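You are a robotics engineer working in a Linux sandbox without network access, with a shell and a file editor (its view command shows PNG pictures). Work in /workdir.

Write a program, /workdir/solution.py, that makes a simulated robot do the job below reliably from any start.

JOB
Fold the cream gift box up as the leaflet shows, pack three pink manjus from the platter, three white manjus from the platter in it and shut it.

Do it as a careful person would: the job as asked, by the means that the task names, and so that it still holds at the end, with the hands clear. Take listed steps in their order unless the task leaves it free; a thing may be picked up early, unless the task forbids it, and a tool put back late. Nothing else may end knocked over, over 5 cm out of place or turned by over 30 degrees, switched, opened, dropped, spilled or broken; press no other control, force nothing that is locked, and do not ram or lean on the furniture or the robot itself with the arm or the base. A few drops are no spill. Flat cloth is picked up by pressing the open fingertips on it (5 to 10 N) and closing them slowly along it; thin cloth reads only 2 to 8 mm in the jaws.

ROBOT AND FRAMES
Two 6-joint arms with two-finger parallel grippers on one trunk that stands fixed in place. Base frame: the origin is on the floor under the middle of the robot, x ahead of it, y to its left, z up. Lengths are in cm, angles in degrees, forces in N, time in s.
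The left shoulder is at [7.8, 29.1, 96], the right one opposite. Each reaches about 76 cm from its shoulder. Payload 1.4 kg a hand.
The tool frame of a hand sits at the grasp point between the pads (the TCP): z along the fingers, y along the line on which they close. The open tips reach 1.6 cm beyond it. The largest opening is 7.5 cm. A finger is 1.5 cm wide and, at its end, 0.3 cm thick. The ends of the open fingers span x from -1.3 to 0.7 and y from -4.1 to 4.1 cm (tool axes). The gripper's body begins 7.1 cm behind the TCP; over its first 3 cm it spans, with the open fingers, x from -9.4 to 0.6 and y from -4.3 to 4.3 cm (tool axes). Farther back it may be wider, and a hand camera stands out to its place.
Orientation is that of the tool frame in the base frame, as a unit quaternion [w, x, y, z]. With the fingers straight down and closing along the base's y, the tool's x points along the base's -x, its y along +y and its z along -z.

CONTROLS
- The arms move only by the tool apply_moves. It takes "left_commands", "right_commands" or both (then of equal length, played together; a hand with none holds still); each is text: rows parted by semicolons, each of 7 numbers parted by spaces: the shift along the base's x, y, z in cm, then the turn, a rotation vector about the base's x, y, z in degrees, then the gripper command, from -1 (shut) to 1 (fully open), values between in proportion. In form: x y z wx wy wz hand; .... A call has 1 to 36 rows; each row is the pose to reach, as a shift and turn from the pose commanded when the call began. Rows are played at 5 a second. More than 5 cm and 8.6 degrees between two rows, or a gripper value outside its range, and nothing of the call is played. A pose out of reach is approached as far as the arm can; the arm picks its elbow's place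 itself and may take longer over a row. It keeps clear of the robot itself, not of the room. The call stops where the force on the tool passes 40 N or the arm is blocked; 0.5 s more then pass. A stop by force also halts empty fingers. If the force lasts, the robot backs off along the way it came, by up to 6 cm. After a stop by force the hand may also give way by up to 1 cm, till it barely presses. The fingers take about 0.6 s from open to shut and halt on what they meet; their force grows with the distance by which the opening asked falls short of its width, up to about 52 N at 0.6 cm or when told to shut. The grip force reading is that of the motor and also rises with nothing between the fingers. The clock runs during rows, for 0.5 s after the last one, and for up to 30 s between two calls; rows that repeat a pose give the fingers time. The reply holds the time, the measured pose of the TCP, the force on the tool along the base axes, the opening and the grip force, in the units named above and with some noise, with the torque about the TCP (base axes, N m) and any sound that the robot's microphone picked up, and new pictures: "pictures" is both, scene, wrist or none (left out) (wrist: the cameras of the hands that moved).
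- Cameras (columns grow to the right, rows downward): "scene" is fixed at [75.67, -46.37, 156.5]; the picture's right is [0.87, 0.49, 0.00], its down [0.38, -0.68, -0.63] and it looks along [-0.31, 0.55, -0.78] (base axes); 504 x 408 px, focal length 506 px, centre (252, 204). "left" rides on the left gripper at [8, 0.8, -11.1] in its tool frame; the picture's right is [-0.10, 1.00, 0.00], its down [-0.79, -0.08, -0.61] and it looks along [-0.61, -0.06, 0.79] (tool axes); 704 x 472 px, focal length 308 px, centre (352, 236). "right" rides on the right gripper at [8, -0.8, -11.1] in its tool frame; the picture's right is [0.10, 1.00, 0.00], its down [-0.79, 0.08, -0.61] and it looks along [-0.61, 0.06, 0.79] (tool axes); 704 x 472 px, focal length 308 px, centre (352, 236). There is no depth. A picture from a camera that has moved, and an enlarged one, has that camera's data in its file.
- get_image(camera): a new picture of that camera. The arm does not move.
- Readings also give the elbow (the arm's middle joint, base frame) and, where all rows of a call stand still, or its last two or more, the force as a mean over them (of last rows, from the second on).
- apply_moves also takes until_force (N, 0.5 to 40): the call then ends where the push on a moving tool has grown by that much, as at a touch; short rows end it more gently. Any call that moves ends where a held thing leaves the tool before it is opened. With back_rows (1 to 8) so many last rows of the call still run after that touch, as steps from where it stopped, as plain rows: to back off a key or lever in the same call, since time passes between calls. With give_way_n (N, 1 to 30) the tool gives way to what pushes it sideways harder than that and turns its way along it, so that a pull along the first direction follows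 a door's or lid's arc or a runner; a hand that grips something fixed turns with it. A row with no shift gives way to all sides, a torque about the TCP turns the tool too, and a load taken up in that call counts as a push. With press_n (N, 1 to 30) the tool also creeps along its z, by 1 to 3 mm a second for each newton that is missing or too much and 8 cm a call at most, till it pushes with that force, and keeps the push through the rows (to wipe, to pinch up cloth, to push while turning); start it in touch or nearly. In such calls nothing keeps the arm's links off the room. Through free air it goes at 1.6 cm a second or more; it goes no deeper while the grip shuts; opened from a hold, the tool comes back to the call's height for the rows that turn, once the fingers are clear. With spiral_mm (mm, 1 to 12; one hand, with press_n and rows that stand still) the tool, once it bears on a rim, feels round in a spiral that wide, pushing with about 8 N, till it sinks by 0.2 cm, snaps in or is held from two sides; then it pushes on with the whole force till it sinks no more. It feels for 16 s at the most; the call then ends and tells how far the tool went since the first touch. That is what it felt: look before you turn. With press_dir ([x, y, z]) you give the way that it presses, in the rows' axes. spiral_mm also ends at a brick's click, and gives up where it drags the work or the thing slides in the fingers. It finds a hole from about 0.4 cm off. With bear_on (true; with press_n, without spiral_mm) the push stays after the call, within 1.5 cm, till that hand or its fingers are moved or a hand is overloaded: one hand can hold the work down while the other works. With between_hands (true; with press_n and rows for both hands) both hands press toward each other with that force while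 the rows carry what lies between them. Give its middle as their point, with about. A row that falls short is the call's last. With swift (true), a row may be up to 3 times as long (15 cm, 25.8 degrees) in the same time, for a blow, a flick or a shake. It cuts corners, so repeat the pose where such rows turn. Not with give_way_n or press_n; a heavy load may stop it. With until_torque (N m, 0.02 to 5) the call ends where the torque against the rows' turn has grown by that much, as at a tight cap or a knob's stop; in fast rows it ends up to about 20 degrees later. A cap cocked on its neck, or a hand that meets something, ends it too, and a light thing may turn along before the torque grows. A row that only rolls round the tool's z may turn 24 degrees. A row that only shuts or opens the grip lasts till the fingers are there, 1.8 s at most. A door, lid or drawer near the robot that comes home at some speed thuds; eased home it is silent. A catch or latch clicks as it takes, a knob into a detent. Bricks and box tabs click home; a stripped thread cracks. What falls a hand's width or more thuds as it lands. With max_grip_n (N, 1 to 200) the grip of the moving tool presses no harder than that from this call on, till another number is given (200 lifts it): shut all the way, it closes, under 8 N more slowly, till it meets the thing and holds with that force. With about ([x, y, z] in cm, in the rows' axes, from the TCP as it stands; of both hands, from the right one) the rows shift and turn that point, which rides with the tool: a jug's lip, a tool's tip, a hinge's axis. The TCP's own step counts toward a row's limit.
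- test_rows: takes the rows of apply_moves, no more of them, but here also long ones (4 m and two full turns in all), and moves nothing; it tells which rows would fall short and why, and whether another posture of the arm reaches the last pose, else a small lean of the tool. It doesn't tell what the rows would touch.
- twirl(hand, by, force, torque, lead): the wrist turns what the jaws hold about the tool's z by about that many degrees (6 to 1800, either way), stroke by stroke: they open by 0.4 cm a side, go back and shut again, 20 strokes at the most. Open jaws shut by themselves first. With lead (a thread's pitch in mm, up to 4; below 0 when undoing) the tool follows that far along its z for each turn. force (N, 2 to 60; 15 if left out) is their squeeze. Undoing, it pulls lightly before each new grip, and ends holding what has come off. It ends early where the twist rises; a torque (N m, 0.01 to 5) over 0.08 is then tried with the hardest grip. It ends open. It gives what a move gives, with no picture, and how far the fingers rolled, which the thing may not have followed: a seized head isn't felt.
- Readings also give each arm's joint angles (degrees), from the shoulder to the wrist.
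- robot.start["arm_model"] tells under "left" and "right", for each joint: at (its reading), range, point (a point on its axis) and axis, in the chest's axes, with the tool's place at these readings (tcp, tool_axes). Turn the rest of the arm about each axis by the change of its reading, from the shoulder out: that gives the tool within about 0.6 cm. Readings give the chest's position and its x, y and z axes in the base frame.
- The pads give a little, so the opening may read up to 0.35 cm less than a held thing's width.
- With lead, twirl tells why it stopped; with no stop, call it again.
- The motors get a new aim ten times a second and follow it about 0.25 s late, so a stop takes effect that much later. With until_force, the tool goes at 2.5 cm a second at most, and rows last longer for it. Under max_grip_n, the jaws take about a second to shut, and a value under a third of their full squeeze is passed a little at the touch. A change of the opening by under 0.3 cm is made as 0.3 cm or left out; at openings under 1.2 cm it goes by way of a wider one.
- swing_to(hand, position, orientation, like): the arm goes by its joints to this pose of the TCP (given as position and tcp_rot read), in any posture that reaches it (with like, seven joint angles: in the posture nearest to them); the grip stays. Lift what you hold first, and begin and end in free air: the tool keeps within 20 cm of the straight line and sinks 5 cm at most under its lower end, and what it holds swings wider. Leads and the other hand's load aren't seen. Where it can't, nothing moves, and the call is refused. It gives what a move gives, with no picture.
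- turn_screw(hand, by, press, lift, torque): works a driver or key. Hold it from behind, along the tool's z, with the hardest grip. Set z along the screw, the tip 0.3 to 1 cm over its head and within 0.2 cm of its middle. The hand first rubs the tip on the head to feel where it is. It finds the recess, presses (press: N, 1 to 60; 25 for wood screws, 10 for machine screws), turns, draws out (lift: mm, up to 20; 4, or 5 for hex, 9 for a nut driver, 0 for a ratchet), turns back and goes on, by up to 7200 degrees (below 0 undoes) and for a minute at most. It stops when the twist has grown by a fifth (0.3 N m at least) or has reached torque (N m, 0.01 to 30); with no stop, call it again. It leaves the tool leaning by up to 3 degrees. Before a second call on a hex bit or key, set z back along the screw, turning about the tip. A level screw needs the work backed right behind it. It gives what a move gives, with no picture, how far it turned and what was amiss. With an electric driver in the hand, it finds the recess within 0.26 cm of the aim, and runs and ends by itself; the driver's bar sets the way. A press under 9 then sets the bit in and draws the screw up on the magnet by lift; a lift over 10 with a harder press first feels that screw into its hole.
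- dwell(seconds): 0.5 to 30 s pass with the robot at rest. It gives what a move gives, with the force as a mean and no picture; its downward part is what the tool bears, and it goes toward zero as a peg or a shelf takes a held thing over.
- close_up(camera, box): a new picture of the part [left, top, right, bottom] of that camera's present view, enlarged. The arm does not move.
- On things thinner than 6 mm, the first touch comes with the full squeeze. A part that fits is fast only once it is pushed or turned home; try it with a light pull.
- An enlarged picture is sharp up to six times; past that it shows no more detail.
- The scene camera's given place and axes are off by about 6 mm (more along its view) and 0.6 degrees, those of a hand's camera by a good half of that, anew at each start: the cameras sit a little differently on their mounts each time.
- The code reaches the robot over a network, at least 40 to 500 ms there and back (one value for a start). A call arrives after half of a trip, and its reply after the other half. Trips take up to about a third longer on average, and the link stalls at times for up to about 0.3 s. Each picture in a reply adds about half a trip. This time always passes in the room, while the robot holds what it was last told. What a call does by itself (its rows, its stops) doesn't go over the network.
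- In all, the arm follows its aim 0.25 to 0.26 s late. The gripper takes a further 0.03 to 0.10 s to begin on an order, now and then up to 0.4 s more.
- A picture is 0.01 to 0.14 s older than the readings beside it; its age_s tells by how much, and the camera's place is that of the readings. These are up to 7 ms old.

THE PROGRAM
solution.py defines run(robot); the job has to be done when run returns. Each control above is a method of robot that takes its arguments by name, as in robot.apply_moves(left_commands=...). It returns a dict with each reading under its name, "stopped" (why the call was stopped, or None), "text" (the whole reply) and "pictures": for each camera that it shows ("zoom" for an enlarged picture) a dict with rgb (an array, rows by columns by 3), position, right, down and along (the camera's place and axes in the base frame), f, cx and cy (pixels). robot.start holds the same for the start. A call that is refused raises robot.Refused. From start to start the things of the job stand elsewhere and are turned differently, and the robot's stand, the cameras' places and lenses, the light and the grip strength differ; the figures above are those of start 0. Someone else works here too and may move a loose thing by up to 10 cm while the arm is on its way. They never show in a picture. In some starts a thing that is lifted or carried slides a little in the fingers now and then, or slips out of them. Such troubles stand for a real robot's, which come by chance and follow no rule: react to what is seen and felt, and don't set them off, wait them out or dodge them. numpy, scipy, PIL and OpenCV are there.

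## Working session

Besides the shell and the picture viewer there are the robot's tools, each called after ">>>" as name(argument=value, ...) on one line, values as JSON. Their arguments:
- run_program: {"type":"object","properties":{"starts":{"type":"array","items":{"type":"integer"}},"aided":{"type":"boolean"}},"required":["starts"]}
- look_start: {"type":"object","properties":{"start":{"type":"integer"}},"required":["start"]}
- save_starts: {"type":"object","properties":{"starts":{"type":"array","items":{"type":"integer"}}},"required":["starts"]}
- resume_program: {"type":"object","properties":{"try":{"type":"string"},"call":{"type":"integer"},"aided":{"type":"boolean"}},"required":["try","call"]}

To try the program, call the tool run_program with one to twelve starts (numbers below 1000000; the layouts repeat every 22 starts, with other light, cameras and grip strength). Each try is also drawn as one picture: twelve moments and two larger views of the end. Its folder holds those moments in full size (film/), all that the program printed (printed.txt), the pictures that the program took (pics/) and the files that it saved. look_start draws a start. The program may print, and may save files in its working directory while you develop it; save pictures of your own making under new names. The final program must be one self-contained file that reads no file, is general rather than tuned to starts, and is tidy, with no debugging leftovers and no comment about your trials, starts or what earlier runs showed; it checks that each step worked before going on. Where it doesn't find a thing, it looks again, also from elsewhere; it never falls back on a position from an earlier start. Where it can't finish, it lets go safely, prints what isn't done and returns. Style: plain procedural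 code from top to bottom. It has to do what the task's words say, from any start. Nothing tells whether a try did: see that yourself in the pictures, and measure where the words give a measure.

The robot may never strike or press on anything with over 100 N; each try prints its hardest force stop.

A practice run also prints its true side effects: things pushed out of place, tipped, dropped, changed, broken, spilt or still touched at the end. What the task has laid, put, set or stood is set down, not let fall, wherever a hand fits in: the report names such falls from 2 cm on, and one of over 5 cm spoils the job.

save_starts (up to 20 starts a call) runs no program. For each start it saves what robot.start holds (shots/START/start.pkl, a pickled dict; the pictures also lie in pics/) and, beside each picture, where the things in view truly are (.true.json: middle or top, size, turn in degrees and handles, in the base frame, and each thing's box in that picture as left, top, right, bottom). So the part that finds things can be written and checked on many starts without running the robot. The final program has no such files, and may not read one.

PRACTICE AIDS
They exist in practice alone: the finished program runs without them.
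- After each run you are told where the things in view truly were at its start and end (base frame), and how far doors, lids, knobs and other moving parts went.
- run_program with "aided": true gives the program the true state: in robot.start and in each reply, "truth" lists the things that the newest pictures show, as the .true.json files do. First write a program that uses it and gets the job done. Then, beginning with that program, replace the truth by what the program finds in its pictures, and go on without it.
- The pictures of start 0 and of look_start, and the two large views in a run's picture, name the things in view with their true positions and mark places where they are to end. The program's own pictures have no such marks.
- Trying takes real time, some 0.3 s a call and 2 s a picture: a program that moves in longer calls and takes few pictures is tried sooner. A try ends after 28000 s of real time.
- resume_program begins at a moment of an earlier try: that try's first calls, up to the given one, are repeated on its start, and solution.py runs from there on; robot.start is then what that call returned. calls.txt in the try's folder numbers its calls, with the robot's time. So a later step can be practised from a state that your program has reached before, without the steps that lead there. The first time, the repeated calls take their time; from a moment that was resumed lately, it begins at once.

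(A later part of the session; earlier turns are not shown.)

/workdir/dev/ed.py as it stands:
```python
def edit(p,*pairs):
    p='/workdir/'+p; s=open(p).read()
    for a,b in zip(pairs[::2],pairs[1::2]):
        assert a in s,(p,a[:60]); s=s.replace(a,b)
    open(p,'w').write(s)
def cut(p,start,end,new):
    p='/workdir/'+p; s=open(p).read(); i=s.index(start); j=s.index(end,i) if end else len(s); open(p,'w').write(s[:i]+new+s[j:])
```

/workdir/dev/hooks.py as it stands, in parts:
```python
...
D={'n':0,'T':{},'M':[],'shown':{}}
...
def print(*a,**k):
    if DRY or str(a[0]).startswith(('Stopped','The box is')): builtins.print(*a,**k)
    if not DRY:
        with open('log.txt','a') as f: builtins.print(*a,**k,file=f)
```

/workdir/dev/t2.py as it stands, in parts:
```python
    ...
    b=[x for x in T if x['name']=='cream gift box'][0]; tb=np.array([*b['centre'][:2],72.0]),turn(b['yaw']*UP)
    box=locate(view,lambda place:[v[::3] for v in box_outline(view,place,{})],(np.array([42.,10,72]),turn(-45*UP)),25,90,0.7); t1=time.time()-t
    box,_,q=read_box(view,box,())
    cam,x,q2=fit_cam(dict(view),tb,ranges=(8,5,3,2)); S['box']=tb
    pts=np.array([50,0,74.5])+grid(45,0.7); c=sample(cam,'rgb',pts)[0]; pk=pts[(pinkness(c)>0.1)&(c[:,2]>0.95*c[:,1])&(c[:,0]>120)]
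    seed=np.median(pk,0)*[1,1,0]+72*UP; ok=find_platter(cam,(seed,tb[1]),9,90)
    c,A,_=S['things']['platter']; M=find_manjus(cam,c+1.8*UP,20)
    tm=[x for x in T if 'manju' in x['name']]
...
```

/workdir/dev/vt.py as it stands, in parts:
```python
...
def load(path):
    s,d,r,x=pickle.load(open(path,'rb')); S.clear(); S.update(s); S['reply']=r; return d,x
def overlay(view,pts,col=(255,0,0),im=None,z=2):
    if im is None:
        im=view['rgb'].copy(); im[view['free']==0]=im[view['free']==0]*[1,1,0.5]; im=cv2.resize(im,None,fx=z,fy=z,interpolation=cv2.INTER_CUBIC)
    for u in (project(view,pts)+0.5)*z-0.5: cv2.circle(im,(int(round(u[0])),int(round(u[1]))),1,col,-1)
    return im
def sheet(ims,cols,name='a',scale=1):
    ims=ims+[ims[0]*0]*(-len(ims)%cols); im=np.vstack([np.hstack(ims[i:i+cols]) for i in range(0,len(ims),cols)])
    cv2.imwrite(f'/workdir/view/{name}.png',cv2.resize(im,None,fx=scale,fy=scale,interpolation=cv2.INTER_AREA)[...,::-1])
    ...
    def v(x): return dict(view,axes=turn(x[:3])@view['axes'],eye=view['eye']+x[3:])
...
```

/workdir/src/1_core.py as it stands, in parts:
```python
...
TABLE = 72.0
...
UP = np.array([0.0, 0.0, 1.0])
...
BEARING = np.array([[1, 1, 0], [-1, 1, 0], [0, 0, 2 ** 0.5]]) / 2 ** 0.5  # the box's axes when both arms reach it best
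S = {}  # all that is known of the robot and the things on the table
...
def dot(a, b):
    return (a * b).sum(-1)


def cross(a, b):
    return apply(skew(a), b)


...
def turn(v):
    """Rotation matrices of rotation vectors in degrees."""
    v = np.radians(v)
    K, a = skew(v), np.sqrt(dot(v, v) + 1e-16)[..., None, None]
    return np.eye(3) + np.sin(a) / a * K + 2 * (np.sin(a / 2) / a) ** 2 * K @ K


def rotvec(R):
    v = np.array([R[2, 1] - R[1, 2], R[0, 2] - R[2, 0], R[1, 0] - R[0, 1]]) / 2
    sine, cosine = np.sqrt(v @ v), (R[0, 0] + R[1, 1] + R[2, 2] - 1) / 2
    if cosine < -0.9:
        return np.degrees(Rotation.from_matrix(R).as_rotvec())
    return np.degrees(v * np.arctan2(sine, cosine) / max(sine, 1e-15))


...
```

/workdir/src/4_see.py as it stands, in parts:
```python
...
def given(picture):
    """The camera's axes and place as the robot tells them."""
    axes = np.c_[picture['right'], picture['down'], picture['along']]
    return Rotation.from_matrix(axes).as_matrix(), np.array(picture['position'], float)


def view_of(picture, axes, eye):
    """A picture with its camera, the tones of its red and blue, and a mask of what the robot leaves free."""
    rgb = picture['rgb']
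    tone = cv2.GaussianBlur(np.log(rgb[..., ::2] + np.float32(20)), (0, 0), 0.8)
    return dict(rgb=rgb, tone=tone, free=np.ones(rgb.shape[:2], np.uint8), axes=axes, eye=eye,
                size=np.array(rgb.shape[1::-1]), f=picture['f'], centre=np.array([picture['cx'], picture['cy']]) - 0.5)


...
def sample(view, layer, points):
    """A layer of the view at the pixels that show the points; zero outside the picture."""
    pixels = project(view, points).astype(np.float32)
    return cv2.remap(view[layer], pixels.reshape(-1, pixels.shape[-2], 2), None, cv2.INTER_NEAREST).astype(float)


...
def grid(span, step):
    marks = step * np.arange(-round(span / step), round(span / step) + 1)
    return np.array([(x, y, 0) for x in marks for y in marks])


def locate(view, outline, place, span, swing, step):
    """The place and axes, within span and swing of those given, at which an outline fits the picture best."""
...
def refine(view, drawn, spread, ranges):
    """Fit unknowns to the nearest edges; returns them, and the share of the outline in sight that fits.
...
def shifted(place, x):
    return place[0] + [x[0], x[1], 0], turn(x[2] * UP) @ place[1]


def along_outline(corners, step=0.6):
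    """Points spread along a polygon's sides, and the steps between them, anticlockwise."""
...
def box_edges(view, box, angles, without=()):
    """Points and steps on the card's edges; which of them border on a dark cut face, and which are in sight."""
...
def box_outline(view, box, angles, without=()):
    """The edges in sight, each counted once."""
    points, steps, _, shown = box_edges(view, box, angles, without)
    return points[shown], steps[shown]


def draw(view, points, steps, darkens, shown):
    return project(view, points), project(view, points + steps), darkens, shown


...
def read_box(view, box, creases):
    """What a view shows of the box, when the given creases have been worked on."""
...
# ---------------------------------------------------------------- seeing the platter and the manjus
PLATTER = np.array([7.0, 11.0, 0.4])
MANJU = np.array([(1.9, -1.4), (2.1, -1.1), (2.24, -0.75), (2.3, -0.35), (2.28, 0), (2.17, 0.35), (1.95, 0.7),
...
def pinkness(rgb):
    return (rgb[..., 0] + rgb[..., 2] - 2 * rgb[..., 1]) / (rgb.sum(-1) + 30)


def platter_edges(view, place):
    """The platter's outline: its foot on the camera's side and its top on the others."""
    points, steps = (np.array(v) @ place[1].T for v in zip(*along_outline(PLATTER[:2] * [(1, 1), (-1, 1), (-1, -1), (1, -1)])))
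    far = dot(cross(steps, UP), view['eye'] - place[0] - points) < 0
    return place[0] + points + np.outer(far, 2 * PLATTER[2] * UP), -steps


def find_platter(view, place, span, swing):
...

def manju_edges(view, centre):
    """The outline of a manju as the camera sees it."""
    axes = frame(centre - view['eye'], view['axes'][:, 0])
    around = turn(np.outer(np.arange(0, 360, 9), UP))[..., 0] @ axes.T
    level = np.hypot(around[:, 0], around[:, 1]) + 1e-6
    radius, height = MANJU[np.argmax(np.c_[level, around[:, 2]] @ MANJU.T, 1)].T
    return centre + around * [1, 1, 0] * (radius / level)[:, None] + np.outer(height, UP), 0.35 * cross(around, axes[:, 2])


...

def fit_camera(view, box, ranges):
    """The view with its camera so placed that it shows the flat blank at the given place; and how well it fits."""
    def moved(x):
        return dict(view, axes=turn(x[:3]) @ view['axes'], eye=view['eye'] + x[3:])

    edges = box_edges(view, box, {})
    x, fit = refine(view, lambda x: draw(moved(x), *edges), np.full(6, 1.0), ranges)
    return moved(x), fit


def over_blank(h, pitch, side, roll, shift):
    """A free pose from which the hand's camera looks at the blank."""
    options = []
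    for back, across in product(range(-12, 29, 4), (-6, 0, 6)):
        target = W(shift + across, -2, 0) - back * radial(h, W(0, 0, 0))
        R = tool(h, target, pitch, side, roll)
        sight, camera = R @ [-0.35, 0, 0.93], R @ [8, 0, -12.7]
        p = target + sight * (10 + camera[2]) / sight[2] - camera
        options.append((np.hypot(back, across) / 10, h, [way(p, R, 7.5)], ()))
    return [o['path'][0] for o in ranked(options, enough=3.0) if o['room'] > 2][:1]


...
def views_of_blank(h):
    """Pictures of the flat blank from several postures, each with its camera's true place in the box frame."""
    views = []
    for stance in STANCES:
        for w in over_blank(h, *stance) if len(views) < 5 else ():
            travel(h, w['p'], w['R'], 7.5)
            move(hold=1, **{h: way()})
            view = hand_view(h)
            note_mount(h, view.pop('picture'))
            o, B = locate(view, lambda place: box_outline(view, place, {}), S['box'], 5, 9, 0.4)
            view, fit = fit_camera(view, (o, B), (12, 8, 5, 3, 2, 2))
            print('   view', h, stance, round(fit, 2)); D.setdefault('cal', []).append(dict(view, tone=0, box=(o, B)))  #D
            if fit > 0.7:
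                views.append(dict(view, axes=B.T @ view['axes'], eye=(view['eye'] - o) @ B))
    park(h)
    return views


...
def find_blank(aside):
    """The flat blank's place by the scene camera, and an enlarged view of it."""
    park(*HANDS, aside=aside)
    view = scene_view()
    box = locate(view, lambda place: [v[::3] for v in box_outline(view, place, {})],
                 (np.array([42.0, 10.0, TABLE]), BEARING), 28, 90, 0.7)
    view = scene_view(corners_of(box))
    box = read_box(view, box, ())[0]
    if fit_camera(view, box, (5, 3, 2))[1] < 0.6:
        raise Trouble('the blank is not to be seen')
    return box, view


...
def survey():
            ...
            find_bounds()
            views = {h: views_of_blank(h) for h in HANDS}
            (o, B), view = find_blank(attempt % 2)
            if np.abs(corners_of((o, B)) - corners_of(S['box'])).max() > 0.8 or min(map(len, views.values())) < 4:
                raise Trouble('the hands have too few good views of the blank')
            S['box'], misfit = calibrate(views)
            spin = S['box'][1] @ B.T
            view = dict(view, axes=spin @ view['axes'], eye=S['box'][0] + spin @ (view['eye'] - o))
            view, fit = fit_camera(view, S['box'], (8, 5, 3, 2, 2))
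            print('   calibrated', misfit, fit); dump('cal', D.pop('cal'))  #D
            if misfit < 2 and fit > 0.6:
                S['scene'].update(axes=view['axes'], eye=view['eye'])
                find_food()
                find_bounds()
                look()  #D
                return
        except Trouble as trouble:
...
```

>>> run_program(starts=[0,8,13], aided=true)

```text
start 0: the program ran to its end; ended at 388 s after 211 calls; force stops 0; side effects: none; picture: runs/070_start0/film.png
truly, at the start (base frame, cm): cream gift box middle [40.8, 15.8, 72.1], turned -46.0 degrees; pink manju middle [63.1, 0.9, 74.2], turned -45.0 degrees; cream gift box inside top [40.9, 16.0, 72.3], turned -46.0 degrees; pink manju middle [57.6, -4.6, 74.2], turned -45.0 degrees; pink manju middle [52.1, -10.1, 74.2], turned -45.0 degrees; white manju middle [57.8, -15.8, 74.2], turned -45.0 degrees; white manju middle [63.3, -10.2, 74.2], turned -45.0 degrees; white manju middle [68.8, -4.7, 74.2], turned -45.0 degrees; cream gift box left front ear middle [24.6, 17.9, 72.1], turned to -0.0 degrees (shut 90.0, open 0.0); cream gift box front wall middle [33.4, 8.8, 72.1], turned to -0.0 degrees (shut 90.0, open 0.0); cream gift box wall top middle [31.3, 6.8, 72.1], turned to -0.0 degrees (shut 90.0, open 0.0); cream gift box left side middle [32.0, 25.0, 72.1], turned to 0.0 degrees (shut 90.0, open 0.0); cream gift box inner wall middle [29.3, 4.8, 72.1], turned to -0.0 degrees (shut 90.0, open 0.0); cream gift box right front ear middle [42.2, -0.4, 72.1], turned to -0.0 degrees (shut 90.0, open 0.0); cream gift box left back ear middle [39.3, 32.1, 72.1], turned to 0.0 degrees (shut 90.0, open 0.0); cream gift box back wall middle [48.2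, 22.9, 72.1], turned to -0.0 degrees (shut 90.0, open 0.0)
truly, at the end (base frame, cm): cream gift box middle [40.8, 15.8, 72.1], turned -46.0 degrees; pink manju middle [63.1, 0.9, 74.2], turned -45.0 degrees; cream gift box inside top [40.9, 16.0, 72.3], turned -46.0 degrees; pink manju middle [57.6, -4.6, 74.2], turned -45.0 degrees; pink manju middle [52.1, -10.1, 74.2], turned -45.0 degrees; white manju middle [57.8, -15.8, 74.2], turned -45.0 degrees; white manju middle [63.3, -10.2, 74.2], turned -45.0 degrees; white manju middle [68.8, -4.7, 74.2], turned -45.0 degrees; cream gift box left back ear middle [39.3, 32.1, 72.1], turned to 0.0 degrees (shut 90.0, open 0.0); cream gift box left lid wing middle [47.3, 38.3, 72.1], turned to 0.0 degrees (shut 90.0, open 0.0); cream gift box left side middle [32.0, 25.0, 72.1], turned to 0.0 degrees (shut 90.0, open 0.0); cream gift box left front ear middle [24.6, 17.9, 72.1], turned to -0.0 degrees (shut 90.0, open 0.0); cream gift box back wall middle [48.2, 22.9, 72.1], turned to -0.0 degrees (shut 90.0, open 0.0); cream gift box lid middle [55.2, 29.6, 72.1], turned to 0.0 degrees (shut 90.0, open 0.0); cream gift box lid flap middle [61.8, 36.0, 72.1], turned to 0.0 degrees (shut 90.0, open 0.0); cream gift box front wall middle [33.4, 8.8, 72.1], turned to -0.0 degrees (shut 90.0, open 0.0)
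truly, parts that move: cream gift box left front ear turns from 90 (shut) to 0 (open) degrees: -0 at the start, -0 to -0 on the way, -0 at the end; cream gift box front wall turns from 90 (shut) to 0 (open) degrees: -0 at the start, -0 to -0 on the way, -0 at the end; cream gift box wall top turns from 90 (shut) to 0 (open) degrees: -0 at the start, -0 to -0 on the way, -0 at the end; cream gift box left side turns from 90 (shut) to 0 (open) degrees: 0 at the start, 0 to 0 on the way, 0 at the end; cream gift box inner wall turns from 90 (shut) to 0 (open) degrees: -0 at the start, -0 to -0 on the way, -0 at the end; cream gift box right front ear turns from 90 (shut) to 0 (open) degrees: -0 at the start, -0 to -0 on the way, -0 at the end; cream gift box left back ear turns from 90 (shut) to 0 (open) degrees: 0 at the start, 0 to 0 on the way, 0 at the end; cream gift box back wall turns from 90 (shut) to 0 (open) degrees: -0 at the start, -0 to -0 on the way, -0 at the end
Stopped: the things could not be found and measured. Not done: find the things and calibrate the arms; fold the tray; fold the back wall, the wings and the flap; pack the pink manjus; pack the white manjus; shut the box.

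start 8: the program ran to its end; ended at 414 s after 242 calls; force stops 0; side effects: none; picture: runs/070_start8/film.png
truly, at the start (base frame, cm): cream gift box middle [44.1, 11.7, 72.1], turned -50.0 degrees; pink manju middle [55.6, -13.6, 74.2], turned -45.0 degrees; cream gift box inside top [44.3, 11.8, 72.3], turned -50.0 degrees; pink manju middle [66.7, -2.6, 74.2], turned -45.0 degrees; pink manju middle [61.2, -8.1, 74.2], turned -45.0 degrees; white manju middle [61.3, -19.3, 74.2], turned -45.0 degrees; white manju middle [72.3, -8.3, 74.2], turned -45.0 degrees; white manju middle [66.8, -13.8, 74.2], turned -45.0 degrees; cream gift box left front ear middle [28.1, 14.7, 72.1], turned to -0.0 degrees (shut 90.0, open 0.0); cream gift box inner wall middle [32.0, 1.3, 72.1], turned to -0.0 degrees (shut 90.0, open 0.0); cream gift box wall top middle [34.2, 3.2, 72.1], turned to -0.0 degrees (shut 90.0, open 0.0); cream gift box front wall middle [36.4, 5.0, 72.1], turned to -0.0 degrees (shut 90.0, open 0.0); cream gift box left side middle [35.9, 21.4, 72.1], turned to 0.0 degrees (shut 90.0, open 0.0); cream gift box right front ear middle [44.6, -4.6, 72.1], turned to -0.0 degrees (shut 90.0, open 0.0); cream gift box left back ear middle [43.6, 27.9, 72.1], turned to 0.0 degrees (shut 90.0, open 0.0); cream gift box right side middle [52.4, 2.0, 72.1], turned to 0.0 degrees (shut 90.0, open 0.0)
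truly, at the end (base frame, cm): cream gift box middle [44.1, 11.7, 72.1], turned -50.0 degrees; pink manju middle [55.6, -13.6, 74.2], turned -45.0 degrees; cream gift box inside top [44.3, 11.8, 72.3], turned -50.0 degrees; pink manju middle [66.7, -2.6, 74.2], turned -45.0 degrees; pink manju middle [61.2, -8.1, 74.2], turned -45.0 degrees; white manju middle [61.3, -19.3, 74.2], turned -45.0 degrees; white manju middle [72.3, -8.3, 74.2], turned -45.0 degrees; white manju middle [66.8, -13.8, 74.2], turned -45.0 degrees; cream gift box left back ear middle [43.6, 27.9, 72.1], turned to 0.0 degrees (shut 90.0, open 0.0); cream gift box left side middle [35.9, 21.4, 72.1], turned to 0.0 degrees (shut 90.0, open 0.0); cream gift box left lid wing middle [52.0, 33.7, 72.1], turned to 0.0 degrees (shut 90.0, open 0.0); cream gift box left front ear middle [28.1, 14.7, 72.1], turned to -0.0 degrees (shut 90.0, open 0.0); cream gift box back wall middle [51.9, 18.3, 72.1], turned to -0.0 degrees (shut 90.0, open 0.0); cream gift box lid middle [59.3, 24.6, 72.1], turned to 0.0 degrees (shut 90.0, open 0.0)
truly, parts that move: cream gift box left front ear turns from 90 (shut) to 0 (open) degrees: -0 at the start, -0 to -0 on the way, -0 at the end; cream gift box inner wall turns from 90 (shut) to 0 (open) degrees: -0 at the start, -0 to -0 on the way, -0 at the end; cream gift box wall top turns from 90 (shut) to 0 (open) degrees: -0 at the start, -0 to -0 on the way, -0 at the end; cream gift box front wall turns from 90 (shut) to 0 (open) degrees: -0 at the start, -0 to -0 on the way, -0 at the end; cream gift box left side turns from 90 (shut) to 0 (open) degrees: 0 at the start, 0 to 0 on the way, 0 at the end; cream gift box right front ear turns from 90 (shut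) to 0 (open) degrees: -0 at the start, -0 to -0 on the way, -0 at the end; cream gift box left back ear turns from 90 (shut) to 0 (open) degrees: 0 at the start, 0 to 0 on the way, 0 at the end; cream gift box right side turns from 90 (shut) to 0 (open) degrees: 0 at the start, 0 to 0 on the way, 0 at the end
Stopped: the things could not be found and measured. Not done: find the things and calibrate the arms; fold the tray; fold the back wall, the wings and the flap; pack the pink manjus; pack the white manjus; shut the box.

start 13: the program ran to its end; ended at 120 s after 76 calls; force stops 0; side effects: none; picture: runs/070_start13/film.png
truly, at the start (base frame, cm): cream gift box middle [38.2, 16.0, 72.1], turned -45.0 degrees; pink manju middle [59.6, 4.5, 74.2], turned -45.0 degrees; cream gift box inside top [38.3, 16.1, 72.3], turned -45.0 degrees; pink manju middle [54.1, -1.1, 74.2], turned -45.0 degrees; pink manju middle [48.6, -6.6, 74.2], turned -45.0 degrees; white manju middle [59.8, -6.7, 74.2], turned -45.0 degrees; white manju middle [54.2, -12.2, 74.2], turned -45.0 degrees; white manju middle [65.3, -1.2, 74.2], turned -45.0 degrees; cream gift box left front ear middle [22.0, 17.9, 72.1], turned to -0.0 degrees (shut 90.0, open 0.0); cream gift box right front ear middle [39.8, -0.2, 72.1], turned to -0.0 degrees (shut 90.0, open 0.0); cream gift box front wall middle [30.9, 8.8, 72.1], turned to -0.0 degrees (shut 90.0, open 0.0); cream gift box wall top middle [28.9, 6.8, 72.1], turned to -0.0 degrees (shut 90.0, open 0.0); cream gift box inner wall middle [26.9, 4.8, 72.1], turned to -0.0 degrees (shut 90.0, open 0.0); cream gift box left side middle [29.3, 25.1, 72.1], turned to 0.0 degrees (shut 90.0, open 0.0);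 cream gift box left back ear middle [36.5, 32.2, 72.1], turned to 0.0 degrees (shut 90.0, open 0.0); cream gift box right side middle [47.1, 7.0, 72.1], turned to 0.0 degrees (shut 90.0, open 0.0)
truly, at the end (base frame, cm): cream gift box middle [38.2, 16.0, 72.1], turned -45.0 degrees; pink manju middle [59.6, 4.5, 74.2], turned -45.0 degrees; cream gift box inside top [38.3, 16.1, 72.3], turned -45.0 degrees; pink manju middle [54.1, -1.1, 74.2], turned -45.0 degrees; pink manju middle [48.6, -6.6, 74.2], turned -45.0 degrees; white manju middle [59.8, -6.7, 74.2], turned -45.0 degrees; white manju middle [54.2, -12.2, 74.2], turned -45.0 degrees; white manju middle [65.3, -1.2, 74.2], turned -45.0 degrees; cream gift box left back ear middle [36.5, 32.2, 72.1], turned to 0.0 degrees (shut 90.0, open 0.0); cream gift box left lid wing middle [44.4, 38.5, 72.1], turned to 0.0 degrees (shut 90.0, open 0.0); cream gift box left side middle [29.3, 25.1, 72.1], turned to 0.0 degrees (shut 90.0, open 0.0); cream gift box back wall middle [45.5, 23.2, 72.1], turned to -0.0 degrees (shut 90.0, open 0.0); cream gift box lid middle [52.4, 30.0, 72.1], turned to 0.0 degrees (shut 90.0, open 0.0); cream gift box left front ear middle [22.0, 17.9, 72.1], turned to -0.0 degrees (shut 90.0, open 0.0); cream gift box lid flap middle [59.0, 36.5, 72.1], turned to 0.0 degrees (shut 90.0, open 0.0); cream gift box front wall middle [30.9, 8.8, 72.1], turned to -0.0 degrees (shut 90.0, open 0.0)
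truly, parts that move: cream gift box left front ear turns from 90 (shut) to 0 (open) degrees: -0 at the start, -0 to -0 on the way, -0 at the end; cream gift box right front ear turns from 90 (shut) to 0 (open) degrees: -0 at the start, -0 to -0 on the way, -0 at the end; cream gift box front wall turns from 90 (shut) to 0 (open) degrees: -0 at the start, -0 to -0 on the way, -0 at the end; cream gift box wall top turns from 90 (shut) to 0 (open) degrees: -0 at the start, -0 to -0 on the way, -0 at the end; cream gift box inner wall turns from 90 (shut) to 0 (open) degrees: -0 at the start, -0 to -0 on the way, -0 at the end; cream gift box left side turns from 90 (shut) to 0 (open) degrees: 0 at the start, 0 to 0 on the way, 0 at the end; cream gift box left back ear turns from 90 (shut) to 0 (open) degrees: 0 at the start, 0 to 0 on the way, 0 at the end; cream gift box right side turns from 90 (shut) to 0 (open) degrees: 0 at the start, 0 to 0 on the way, 0 at the end
Stopped: the things could not be found and measured. Not done: find the things and calibrate the arms; fold the tray; fold the back wall, the wings and the flap; pack the pink manjus; pack the white manjus; shut the box.
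```

```bash
cd /workdir; for r in runs/070*; do echo $r; tail -1 $r/calls.txt | cut -c1-80; grep -v '^ >\|   @' $r/log.txt | cut -c1-190 | head -120; done
```

```text
runs/070_start0
211 387.4 s apply_moves
   food 6  [1.9 1.8 2.  1.8 2.  1.8] [7. 7. 7. 7. 7. 7.]
   view left (10, 0, 0, 0) 0.98
   view left (30, 20, 45, -4) 0.39
   view left (45, 0, 0, 3) 0.22
   view left (30, -20, -45, 0) 0.42
   view left (20, 10, -10, 5) 0.34
   view left (38, -10, 20, -3) 0.35
   view left (15, -15, 30, 2) 0.3
   view left (25, 15, -30, -2) 0.25
   view right (10, 0, 0, 0) 0.96
   view right (30, 20, 45, -4) 0.96
   view right (45, 0, 0, 3) 0.94
   view right (30, -20, -45, 0) 0.99
   view right (20, 10, -10, 5) 0.89
Looking round: the hands have too few good views of the blank
   food 56  [1.9 1.8 2.  1.8 2.  1.8] [7. 7. 7. 7. 7. 7.]
   view left (10, 0, 0, 0) 0.96
   view left (30, 20, 45, -4) 0.19
   view left (45, 0, 0, 3) 0.27
   view left (30, -20, -45, 0) 0.43
   view left (20, 10, -10, 5) 0.34
   view left (38, -10, 20, -3) 0.28
   view left (15, -15, 30, 2) 0.31
   view left (25, 15, -30, -2) 0.24
   view right (10, 0, 0, 0) 0.96
   view right (30, 20, 45, -4) 0.96
   view right (45, 0, 0, 3) 0.94
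   view right (30, -20, -45, 0) 0.97
   view right (20, 10, -10, 5) 0.88
Looking round: the hands have too few good views of the blank
   food 109  [1.9 1.8 1.8 2.  2.  1.8] [7. 7. 7. 7. 7. 7.]
   view left (10, 0, 0, 0) 0.94
   view left (30, 20, 45, -4) 0.38
   view left (45, 0, 0, 3) 0.28
   view left (30, -20, -45, 0) 0.44
   view left (20, 10, -10, 5) 0.34
   view left (38, -10, 20, -3) 0.35
   view left (15, -15, 30, 2) 0.31
   view left (25, 15, -30, -2) 0.23
   view right (10, 0, 0, 0) 0.98
   view right (30, 20, 45, -4) 0.94
   view right (45, 0, 0, 3) 0.95
   view right (30, -20, -45, 0) 0.98
   view right (20, 10, -10, 5) 0.93
Looking round: the hands have too few good views of the blank
   food 159  [1.9 1.8 2.  1.8 2.  1.8] [7. 7. 7. 7. 7. 7.]
   view left (10, 0, 0, 0) 0.39
   view left (30, 20, 45, -4) 0.36
   view left (45, 0, 0, 3) 0.25
   view left (30, -20, -45, 0) 0.44
   view left (20, 10, -10, 5) 0.34
   view left (38, -10, 20, -3) 0.35
   view left (15, -15, 30, 2) 0.29
   view left (25, 15, -30, -2) 0.23
   view right (10, 0, 0, 0) 0.97
   view right (30, 20, 45, -4) 0.95
   view right (45, 0, 0, 3) 0.65
   view right (30, -20, -45, 0) 0.99
   view right (20, 10, -10, 5) 0.89
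   view right (38, -10, 20, -3) 0.94
Looking round: the hands have too few good views of the blank
Stopped: the things could not be found and measured. Not done: find the things and calibrate the arms; fold the tray; fold the back wall, the wings and the flap; pack the pink manjus; pack t
runs/070_start13
76 120.5 s apply_moves
   food 6  [1.1 0.9 0.9 0.7 0.7 1.1] [7. 7. 7. 7. 7. 6.]
   view left (10, 0, 0, 0) 0.41
   view left (30, 20, 45, -4) 0.36
   view left (45, 0, 0, 3) 0.29
   view left (30, -20, -45, 0) 0.29
   view left (20, 10, -10, 5) 0.69
   view left (38, -10, 20, -3) 0.2
   view left (15, -15, 30, 2) 0.42
   view left (25, 15, -30, -2) 0.44
   view right (10, 0, 0, 0) 0.99
   view right (30, 20, 45, -4) 0.99
   view right (45, 0, 0, 3) 0.28
   view right (30, -20, -45, 0) 0.43
   view right (20, 10, -10, 5) 0.93
   view right (38, -10, 20, -3) 0.25
   view right (15, -15, 30, 2) 0.43
   view right (25, 15, -30, -2) 0.98
Looking round: the hands have too few good views of the blank
Looking round: the platter is not to be seen
Looking round: the platter is not to be seen
Looking round: the platter is not to be seen
Stopped: the things could not be found and measured. Not done: find the things and calibrate the arms; fold the tray; fold the back wall, the wings and the flap; pack the pink manjus; pack t
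runs/070_start8
242 413.5 s apply_moves
   food 6  [1.5 1.6 1.5 1.7 1.7 1.6] [7. 7. 7. 7. 6. 6.]
   view left (10, 0, 0, 0) 0.98
   view left (30, 20, 45, -4) 0.4
   view left (45, 0, 0, 3) 0.54
   view left (30, -20, -45, 0) 0.99
   view left (20, 10, -10, 5) 0.98
   view left (38, -10, 20, -3) 0.51
   view left (15, -15, 30, 2) 0.79
   view left (25, 15, -30, -2) 0.98
   view right (10, 0, 0, 0) 0.47
   view right (30, 20, 45, -4) 0.29
   view right (45, 0, 0, 3) 0.22
   view right (30, -20, -45, 0) 0.49
   view right (20, 10, -10, 5) 0.32
   view right (38, -10, 20, -3) 0.33
   view right (15, -15, 30, 2) 0.98
   view right (25, 15, -30, -2) 0.32
Looking round: the hands have too few good views of the blank
   food 65  [1.5 1.6 1.5 1.7 1.7 1.6] [7. 7. 7. 7. 6. 6.]
   view left (10, 0, 0, 0) 0.98
   view left (30, 20, 45, -4) 0.42
   view left (45, 0, 0, 3) 0.5
   view left (30, -20, -45, 0) 1.0
   view left (20, 10, -10, 5) 0.97
   view left (38, -10, 20, -3) 0.53
   view left (15, -15, 30, 2) 0.78
   view left (25, 15, -30, -2) 0.98
   view right (10, 0, 0, 0) 0.33
   view right (30, 20, 45, -4) 0.28
   view right (45, 0, 0, 3) 0.2
   view right (30, -20, -45, 0) 0.49
   view right (20, 10, -10, 5) 0.33
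   view right (38, -10, 20, -3) 0.31
   view right (15, -15, 30, 2) 0.98
   view right (25, 15, -30, -2) 0.33
Looking round: the hands have too few good views of the blank
   food 126  [1.5 1.6 1.7 1.4 1.7 1.6] [7. 7. 7. 7. 6. 6.]
   view left (10, 0, 0, 0) 1.0
   view left (30, 20, 45, -4) 0.43
   view left (45, 0, 0, 3) 0.45
   view left (30, -20, -45, 0) 1.0
   view left (20, 10, -10, 5) 0.97
   view left (38, -10, 20, -3) 0.53
   view left (15, -15, 30, 2) 0.77
   view left (25, 15, -30, -2) 0.98
   view right (10, 0, 0, 0) 0.41
   view right (30, 20, 45, -4) 0.28
   view right (45, 0, 0, 3) 0.22
   view right (30, -20, -45, 0) 0.51
   view right (20, 10, -10, 5) 0.3
   view right (38, -10, 20, -3) 0.33
   view right (15, -15, 30, 2) 0.98
   view right (25, 15, -30, -2) 0.32
Looking round: the hands have too few good views of the blank
   food 185  [1.5 1.6 1.4 1.7 1.7 1.6] [7. 7. 7. 7. 6. 6.]
   view left (10, 0, 0, 0) 0.99
   view left (30, 20, 45, -4) 0.42
   view left (45, 0, 0, 3) 0.53
   view left (30, -20, -45, 0) 1.0
   view left (20, 10, -10, 5) 1.0
   view left (38, -10, 20, -3) 0.51
   view left (15, -15, 30, 2) 0.79
   view left (25, 15, -30, -2) 0.98
   view right (10, 0, 0, 0) 0.49
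   view right (30, 20, 45, -4) 0.29
   view right (45, 0, 0, 3) 0.22
   view right (30, -20, -45, 0) 0.52
   view right (20, 10, -10, 5) 0.29
   view right (38, -10, 20, -3) 0.33
   view right (15, -15, 30, 2) 0.97
   view right (25, 15, -30, -2) 0.31
Looking round: the hands have too few good views of the blank
Stopped: the things could not be found and measured. Not done: find the things and calibrate the arms; fold the tray; fold the back wall, the wings and the flap; pack the pink manjus; pack t
```

```bash
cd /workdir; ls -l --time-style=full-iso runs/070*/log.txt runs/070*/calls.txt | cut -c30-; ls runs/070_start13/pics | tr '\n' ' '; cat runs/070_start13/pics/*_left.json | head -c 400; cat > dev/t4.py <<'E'
from vt import *
def pic_of(f):
    j=json.load(open(f[:-3]+'json')); j['rgb']=cv2.imread(f)[...,::-1].copy(); return j
ims=[]
for run,k in (('070_start13',13),('070_start8',8),('070_start0',0)):
    b=[x for x in json.load(open(f'/workdir/shots/{k}/pics/000_scene.true.json'))['things'] if x['name']=='cream gift box'][0]; tb=np.array([*b['centre'][:2],72.0]),turn(b['yaw']*UP)
    out=[]
    for f in sorted(glob.glob(f'/workdir/runs/{run}/pics/*_left.png')+glob.glob(f'/workdir/runs/{run}/pics/*_right.png'))[2:18]:
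        p=pic_of(f); view=view_of(p,*given(p)); dark=cv2.morphologyEx((view['rgb'].max(2)<95).astype(np.uint8),cv2.MORPH_OPEN,np.ones((9,9))); view['free']=1-cv2.dilate(dark,np.ones((7,7)))
        box=locate(view,lambda place:box_outline(view,place,{}),tb,5,9,0.4); v2,q=fit_camera(view,box,(12,8,5,3,2,2)); out.append(q)
        if q<0.7: im=overlay(view,box_outline(view,tb,{})[0],(0,0,255),z=1); im=overlay(view,box_outline(view,box,{})[0],(0,160,0),im,1); ims.append(overlay(v2,box_outline(v2,box,{})[0],im=im,z=1))
    print(np.round(out,2))
sheet(ims[:4],2)
E
cd dev; python3 t4.py
```

```text
 1970-01-01 00:00:00.000000000 +0000 runs/070_start0/calls.txt
 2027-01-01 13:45:29.350175609 +0000 runs/070_start0/log.txt
 1970-01-01 00:00:00.000000000 +0000 runs/070_start13/calls.txt
 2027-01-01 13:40:11.458162201 +0000 runs/070_start13/log.txt
 1970-01-01 00:00:00.000000000 +0000 runs/070_start8/calls.txt
 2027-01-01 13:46:37.690178492 +0000 runs/070_start8/log.txt
000_left.json 000_left.png 000_right.json 000_right.png 000_scene.json 000_scene.png 004_scene.json 004_scene.png 005_zoom.json 005_zoom.png 006_scene.json 006_scene.png 007_zoom.json 007_zoom.png 008_scene.json 008_scene.png 011_left.json 011_left.png 015_left.json 015_left.png 019_left.json 019_left.png 022_left.json 022_left.png 026_left.json 026_left.png 029_left.json 029_left.png 033_left.json 033_left.png 037_left.json 037_left.png 042_right.json 042_right.png 045_right.json 045_right.png 049_right.json 049_right.png 053_right.json 053_right.png 056_right.json 056_right.png 060_right.json 060_right.png 063_right.json 063_right.png 067_right.json 067_right.png 070_scene.json 070_scene.png 071_zoom.json 071_zoom.png 075_scene.json 075_scene.png 076_zoom.json 076_zoom.png 077_scene.json 077_scene.png 081_scene.json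 081_scene.png 082_zoom.json 082_zoom.png 083_scene.json 083_scene.png 086_scene.json 086_scene.png 087_zoom.json 087_zoom.png 088_scene.json 088_scene.png {"position": [15.19, 15.26, 114.47], "right": [0.0977, 0.9951, -0.0164], "down": [0.7847, -0.0669, 0.6162], "along": [0.6121, -0.0731, -0.7874], "f": 308.4, "cx": 352.0, "cy": 236.0, "age_s": 0.082}{"position": [26.32, 20.14, 92.79], "right": [0.5503, 0.835, 0.0004], "down": [0.5612, -0.3703, 0.7402], "along": [0.6181, -0.4072, -0.6724], "f": 308.4, "cx": 352.0, "cy": 236.0, "age_s": 0.103}{"posit[0.38 0.33 0.26 0.28 0.45 0.19 0.42 0.36 0.4  0.2  0.14 0.24 0.34 0.23 0.37 0.46]
[0.98 0.4  0.6  0.99 0.99 0.54 0.8  0.98 0.94 0.31 0.32 0.52 0.43 0.37 0.98 0.38]
[0.38 0.42 0.17 0.42 0.35 0.32 0.29 0.26 0.96 0.98 0.94 0.99 0.89 0.38 0.41 0.21]
```

View /workdir/view/a.png

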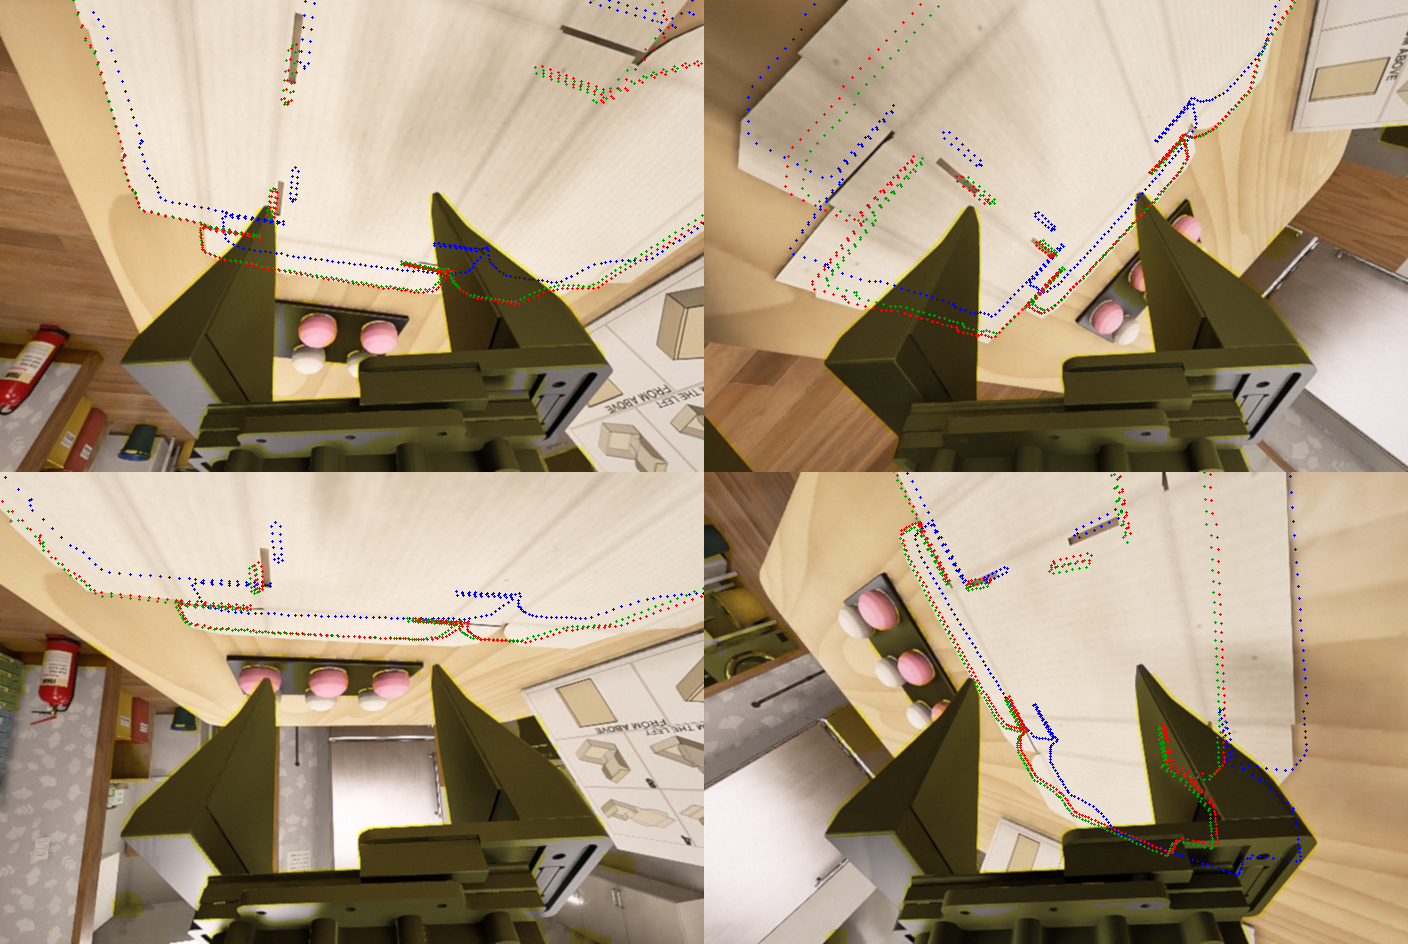

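```bash
cd /workdir/dev; python3 - <<'E'
from ed import *
cut('src/4_see.py','def fit_camera(','def over_blank','''def fit_camera(view, box, doubt=1.0, tries=1):
    """The view with its camera so placed that it shows the flat blank at the given place; and how well it fits."""
    def moved(x):
        return dict(view, axes=turn((first + x)[:3]) @ view['axes'], eye=view['eye'] + (first + x)[3:])

    edges, spread, found = box_edges(view, box, {}), np.repeat([doubt, doubt ** 0.5], 3), []
    ranges = [reach for reach in (45, 30, 30, 20, 20, 12, 12, 8, 5, 3, 2, 2) if reach < 12 * doubt]
    for attempt in range(tries):
        first = S['dice'].normal(size=6) * spread * 0.7 * (attempt > 0)
        x, fit = refine(view, lambda x: draw(moved(x), *edges), spread, ranges)
        found.append((moved(x), fit))
        if fit > 0.9:
            break
    return max(found, key=lambda o: o[1])


''')
edit('src/4_see.py','''            o, B = locate(view, lambda place: box_outline(view, place, {}), S['box'], 5, 9, 0.4)
            view, fit = fit_camera(view, (o, B), (12, 8, 5, 3, 2, 2))
''','''            view, fit = fit_camera(view, S['box'], 4.0, tries=12)
''',"    views = []\n    for stance","    views, (o, B) = [], S['box']\n    for stance","fit_camera(view, box, (5, 3, 2))","fit_camera(view, box)","fit_camera(view, S['box'], (8, 5, 3, 2, 2))","fit_camera(view, S['box'])","if fit > 0.7:\n                views","if fit > 0.8:\n                views")
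edit('dev/t4.py',"box=locate(view,lambda place:box_outline(view,place,{}),tb,5,9,0.4); v2,q=fit_camera(view,box,(12,8,5,3,2,2)); out.append(q)","box=shifted(tb,rng.normal(size=3)*[1.2,1.2,.7]); v2,q=fit_camera(view,box,4.0,12); out.append(q)","ims=[]","ims=[]; rng=S['dice']=np.random.default_rng(0)","q<0.7","q<0.85","sheet(ims[:4],2)","if ims: sheet(ims[:4],2)")
E
time python3 t4.py; cat > t5.py <<'E'
from vt import *
import ast
def pic_of(f):
    j=json.load(open(f[:-3]+'json')); j['rgb']=cv2.imread(f)[...,::-1].copy(); return j
for n in ('006','077','083'):
    p=pic_of(f'/workdir/runs/070_start13/pics/{n}_scene.png'); view=view_of(p,*given(p)); S['things']={}
    points=np.array([50, 0, TABLE + 2.5]) + grid(45, 0.7); rgb = sample(view, 'rgb', points)[0]
    pink = points[(pinkness(rgb) > 0.06) & (rgb[:, 2] > 0.95 * rgb[:, 1]) & (rgb[:, 0] > 120)]
    print(len(pink),np.median(pink,0),find_platter(view, (np.median(pink, 0) - 2.5 * UP, BEARING), 12, 90),S['things'].get('platter',[0])[0])
cv2.imwrite('../view/b.png',p['rgb'][...,::-1])
E
python3 t5.py
```

```text
[0.98 0.98 0.95 1.   0.77 0.98 0.96 0.99 0.99 0.99 0.91 0.99 0.94 0.93 0.99 0.97]
[0.98 0.98 0.94 0.99 0.96 0.9  0.95 0.98 0.93 0.93 0.98 0.94 0.99 0.91 0.98 0.96]
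[0.98 0.95 0.95 0.96 0.98 0.94 0.92 0.96 0.98 0.95 0.94 0.99 0.89 0.96 0.97 0.95]
116 [53.5 -2.1 74.5] True [55.77 -4.56 72.4 ]
117 [53.5 -2.1 74.5] False 0
117 [53.5 -2.1 74.5] False 0
real	0m2.697s
user	0m2.836s
sys	0m0.060s
```

```bash
cd /workdir/dev; cat >> t5.py <<'E'
ims=[]
for n in ('006','077'):
    p=pic_of(f'/workdir/runs/070_start13/pics/{n}_scene.png'); view=view_of(p,*given(p))
    place=locate(view,lambda place:platter_edges(view,place),(np.median(pink, 0) - 2.5 * UP, BEARING),12,90,0.5); ev=np.ones(len(platter_edges(view,place)[0]),bool)
    x,fit=refine(view, lambda x: draw(view, *platter_edges(view, shifted(place, x)), ev, ev),np.array([0.5, 0.5, 2]), (6, 3, 2)); print(place[0],rotvec(place[1]),x,fit)
    im=overlay(view,platter_edges(view,shifted(place,x))[0],z=4); ims.append(im[900:1600,800:1600])
sheet(ims,2)
E
python3 t5.py
```

```text
116 [53.5 -2.1 74.5] True [55.77 -4.56 72.4 ]
117 [53.5 -2.1 74.5] False 0
117 [53.5 -2.1 74.5] False 0
[56.  -4.6 72. ] [  0.   0. -45.] [-0.23  0.04 -0.24] 0.5833333333333334
[56.5 -4.1 72. ] [  0.   0. -45.] [-0.15  0.12 -0.19] 0.5
```

View /workdir/view/a.png

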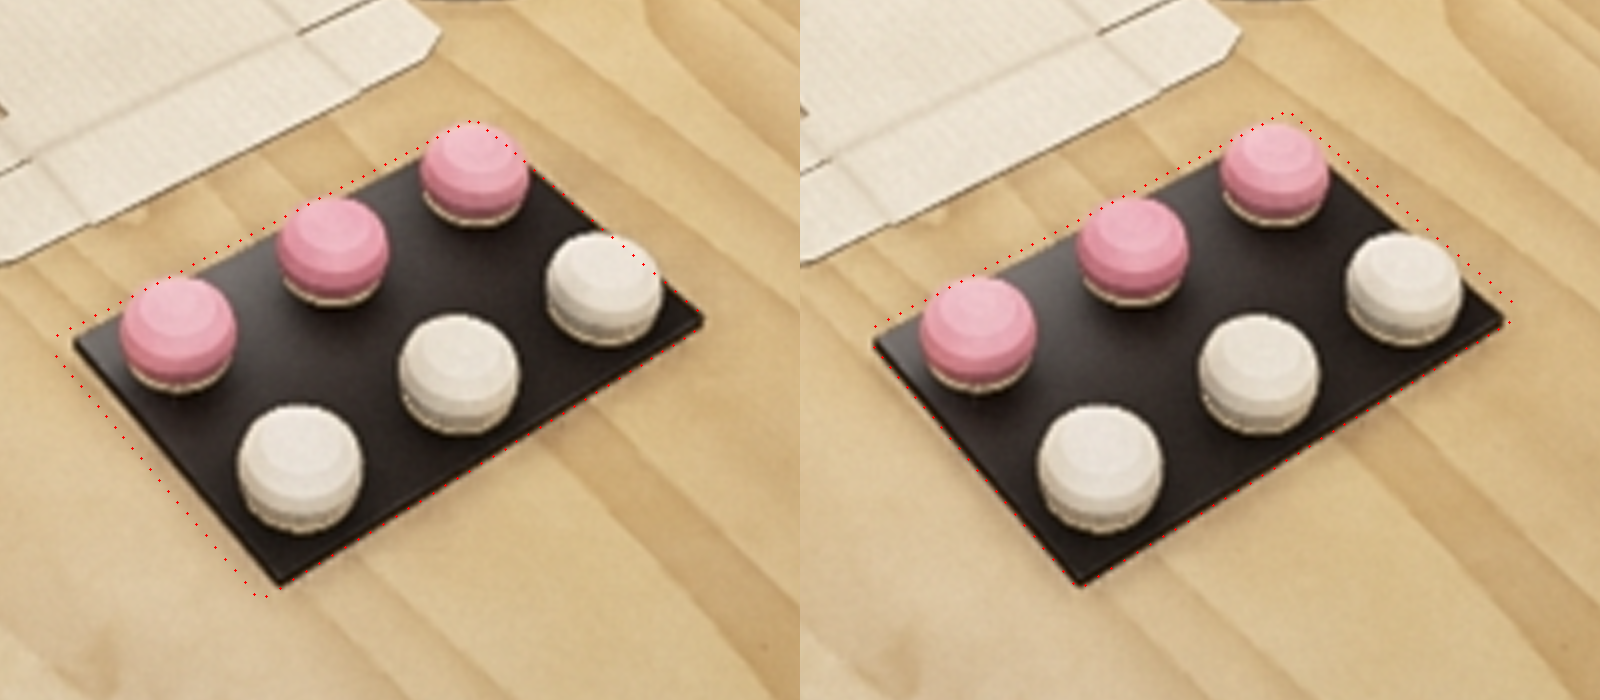

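```bash
cd /workdir/dev; python3 - <<'E'
from ed import *
cut('src/4_see.py','def platter_edges(','def manju_edges','''def platter_edges(view, place, grown=(0, 0)):
    """The platter's outline: its foot on the camera's side and its top on the others."""
    points, steps = map(np.array, zip(*along_outline(PLATTER[:2] * [(1, 1), (-1, 1), (-1, -1), (1, -1)])))
    points, steps = points * (1 + np.r_[grown, 0] / PLATTER) @ place[1].T, steps @ place[1].T
    far = dot(cross(steps, UP), view['eye'] - place[0] - points) < 0
    return place[0] + points + np.outer(far, 2 * PLATTER[2] * UP), -steps


def find_platter(view, place, span, swing):
    place = locate(view, lambda place: platter_edges(view, place), place, span, swing, 0.5)
    every = np.ones(len(platter_edges(view, place)[0]), bool)
    x, fit = refine(view, lambda x: draw(view, *platter_edges(view, shifted(place, x), x[3:]), every, every),
                    np.array([0.5, 0.5, 2, 0.3, 0.3]), (8, 5, 3, 2))
    D['platter'] = x, fit  #D
    if fit > 0.5:
        centre, axes = shifted(place, x)
        S['things']['platter'] = centre + PLATTER[2] * UP, axes, PLATTER + np.r_[x[3:], 0]
    return fit > 0.5


''')
edit('src/4_see.py','PLATTER = np.array([7.0, 11.0, 0.4])','PLATTER = np.array([6.7, 10.6, 0.4])')
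cut('dev/t2.py',"    c,A,_=S['things']",None,"    print(k,D['platter'],{tuple(x['size']) for x in T if 'size' in x})\n")
edit('dev/t2.py',"    box=locate(view,lambda place:[v[::3]","    #","    box,_,q=read_box(view,box,())\n","")
E
python3 t2.py $(seq 0 21) | cut -c1-130
```

```text
0 (array([-0.13,  0.03,  1.1 ,  0.16,  0.31]), np.float64(0.9035087719298246)) {(4.6, 4.6, 2.8), (20.3, 15.3, 0.3), (17.6, 11.6)}
1 (array([-0.04,  0.  ,  0.74,  0.15,  0.3 ]), np.float64(0.8947368421052632)) {(4.6, 4.6, 2.8), (20.3, 15.3, 0.3), (17.6, 11.6)}
2 (array([-0.17, -0.24,  0.81,  0.14,  0.19]), np.float64(0.7894736842105263)) {(4.6, 4.6, 2.8), (20.3, 15.3, 0.3), (17.6, 11.6)}
3 (array([0.34, 0.03, 0.13, 0.17, 0.31]), np.float64(0.868421052631579)) {(4.6, 4.6, 2.8), (20.3, 15.3, 0.3), (17.6, 11.6)}
4 (array([ 0.31, -0.17,  0.31,  0.1 ,  0.19]), np.float64(0.7631578947368421)) {(4.6, 4.6, 2.8), (20.3, 15.3, 0.3), (17.6, 11.6), 
5 (array([ 0.07, -0.31,  0.98,  0.13,  0.23]), np.float64(0.6666666666666666)) {(4.6, 4.6, 2.8), (20.3, 15.3, 0.3), (17.6, 11.6)}
6 (array([-0.15, -0.2 , -0.9 ,  0.12,  0.16]), np.float64(0.7631578947368421)) {(4.6, 4.6, 2.8), (20.3, 15.3, 0.3), (17.6, 11.6)}
7 (array([ 0.22, -0.42, -0.06,  0.08,  0.26]), np.float64(0.868421052631579)) {(4.6, 4.6, 2.8), (20.3, 15.3, 0.3), (17.6, 11.6)}
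8 (array([ 0.21, -0.15, -1.22,  0.12,  0.24]), np.float64(0.7105263157894737)) {(4.6, 4.6, 2.8), (20.3, 15.3, 0.3), (17.6, 11.6)}
9 (array([ 0.08,  0.1 , -1.04,  0.11,  0.26]), np.float64(0.8771929824561403)) {(4.6, 4.6, 2.8), (20.3, 15.3, 0.3), (17.6, 11.6)}
10 (array([ 0.15, -0.43, -1.  ,  0.13,  0.24]), np.float64(0.7719298245614035)) {(4.6, 4.6, 2.8), (20.3, 15.3, 0.3), (17.6, 11.6)}
11 (array([ 0.01, -0.43,  0.05,  0.11,  0.3 ]), np.float64(0.7631578947368421)) {(4.6, 4.6, 2.8), (20.3, 15.3, 0.3), (17.6, 11.6)}
12 (array([-0.2 , -0.16,  1.07,  0.15,  0.28]), np.float64(0.7543859649122807)) {(4.6, 4.6, 2.8), (20.3, 15.3, 0.3), (17.6, 11.6)}
13 (array([ 0.22, -0.17,  0.23,  0.12,  0.17]), np.float64(0.7719298245614035)) {(4.6, 4.6, 2.8), (20.3, 15.3, 0.3), (17.6, 11.6)}
14 (array([ 0.23, -0.32, -0.01,  0.17,  0.24]), np.float64(0.8070175438596491)) {(4.6, 4.6, 2.8), (20.3, 15.3, 0.3), (17.6, 11.6)}
15 (array([-0.15, -0.37,  0.19,  0.14,  0.29]), np.float64(0.8596491228070176)) {(4.6, 4.6, 2.8), (20.3, 15.3, 0.3), (17.6, 11.6)}
16 (array([ 0.19, -0.32,  0.7 ,  0.01,  0.31]), np.float64(0.8859649122807017)) {(4.6, 4.6, 2.8), (20.3, 15.3, 0.3), (17.6, 11.6)}
17 (array([-0.09, -0.45, -0.8 ,  0.18,  0.21]), np.float64(0.7543859649122807)) {(4.6, 4.6, 2.8), (20.3, 15.3, 0.3), (17.6, 11.6)}
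18 (array([ 0.28, -0.21,  0.16,  0.08,  0.23]), np.float64(0.7631578947368421)) {(4.6, 4.6, 2.8), (20.3, 15.3, 0.3), (17.6, 11.6)}
19 (array([ 0.04, -0.21,  0.08,  0.14,  0.17]), np.float64(0.7280701754385965)) {(4.6, 4.6, 2.8), (20.3, 15.3, 0.3), (17.6, 11.6)}
20 (array([ 0.31, -0.14, -1.94,  0.11,  0.32]), np.float64(0.8070175438596491)) {(4.6, 4.6, 2.8), (20.3, 15.3, 0.3), (17.6, 11.6)}
21 (array([ 0.11, -0.22,  0.73,  0.05,  0.16]), np.float64(0.8333333333333334)) {(4.6, 4.6, 2.8), (20.3, 15.3, 0.3), (17.6, 11.6)}
```

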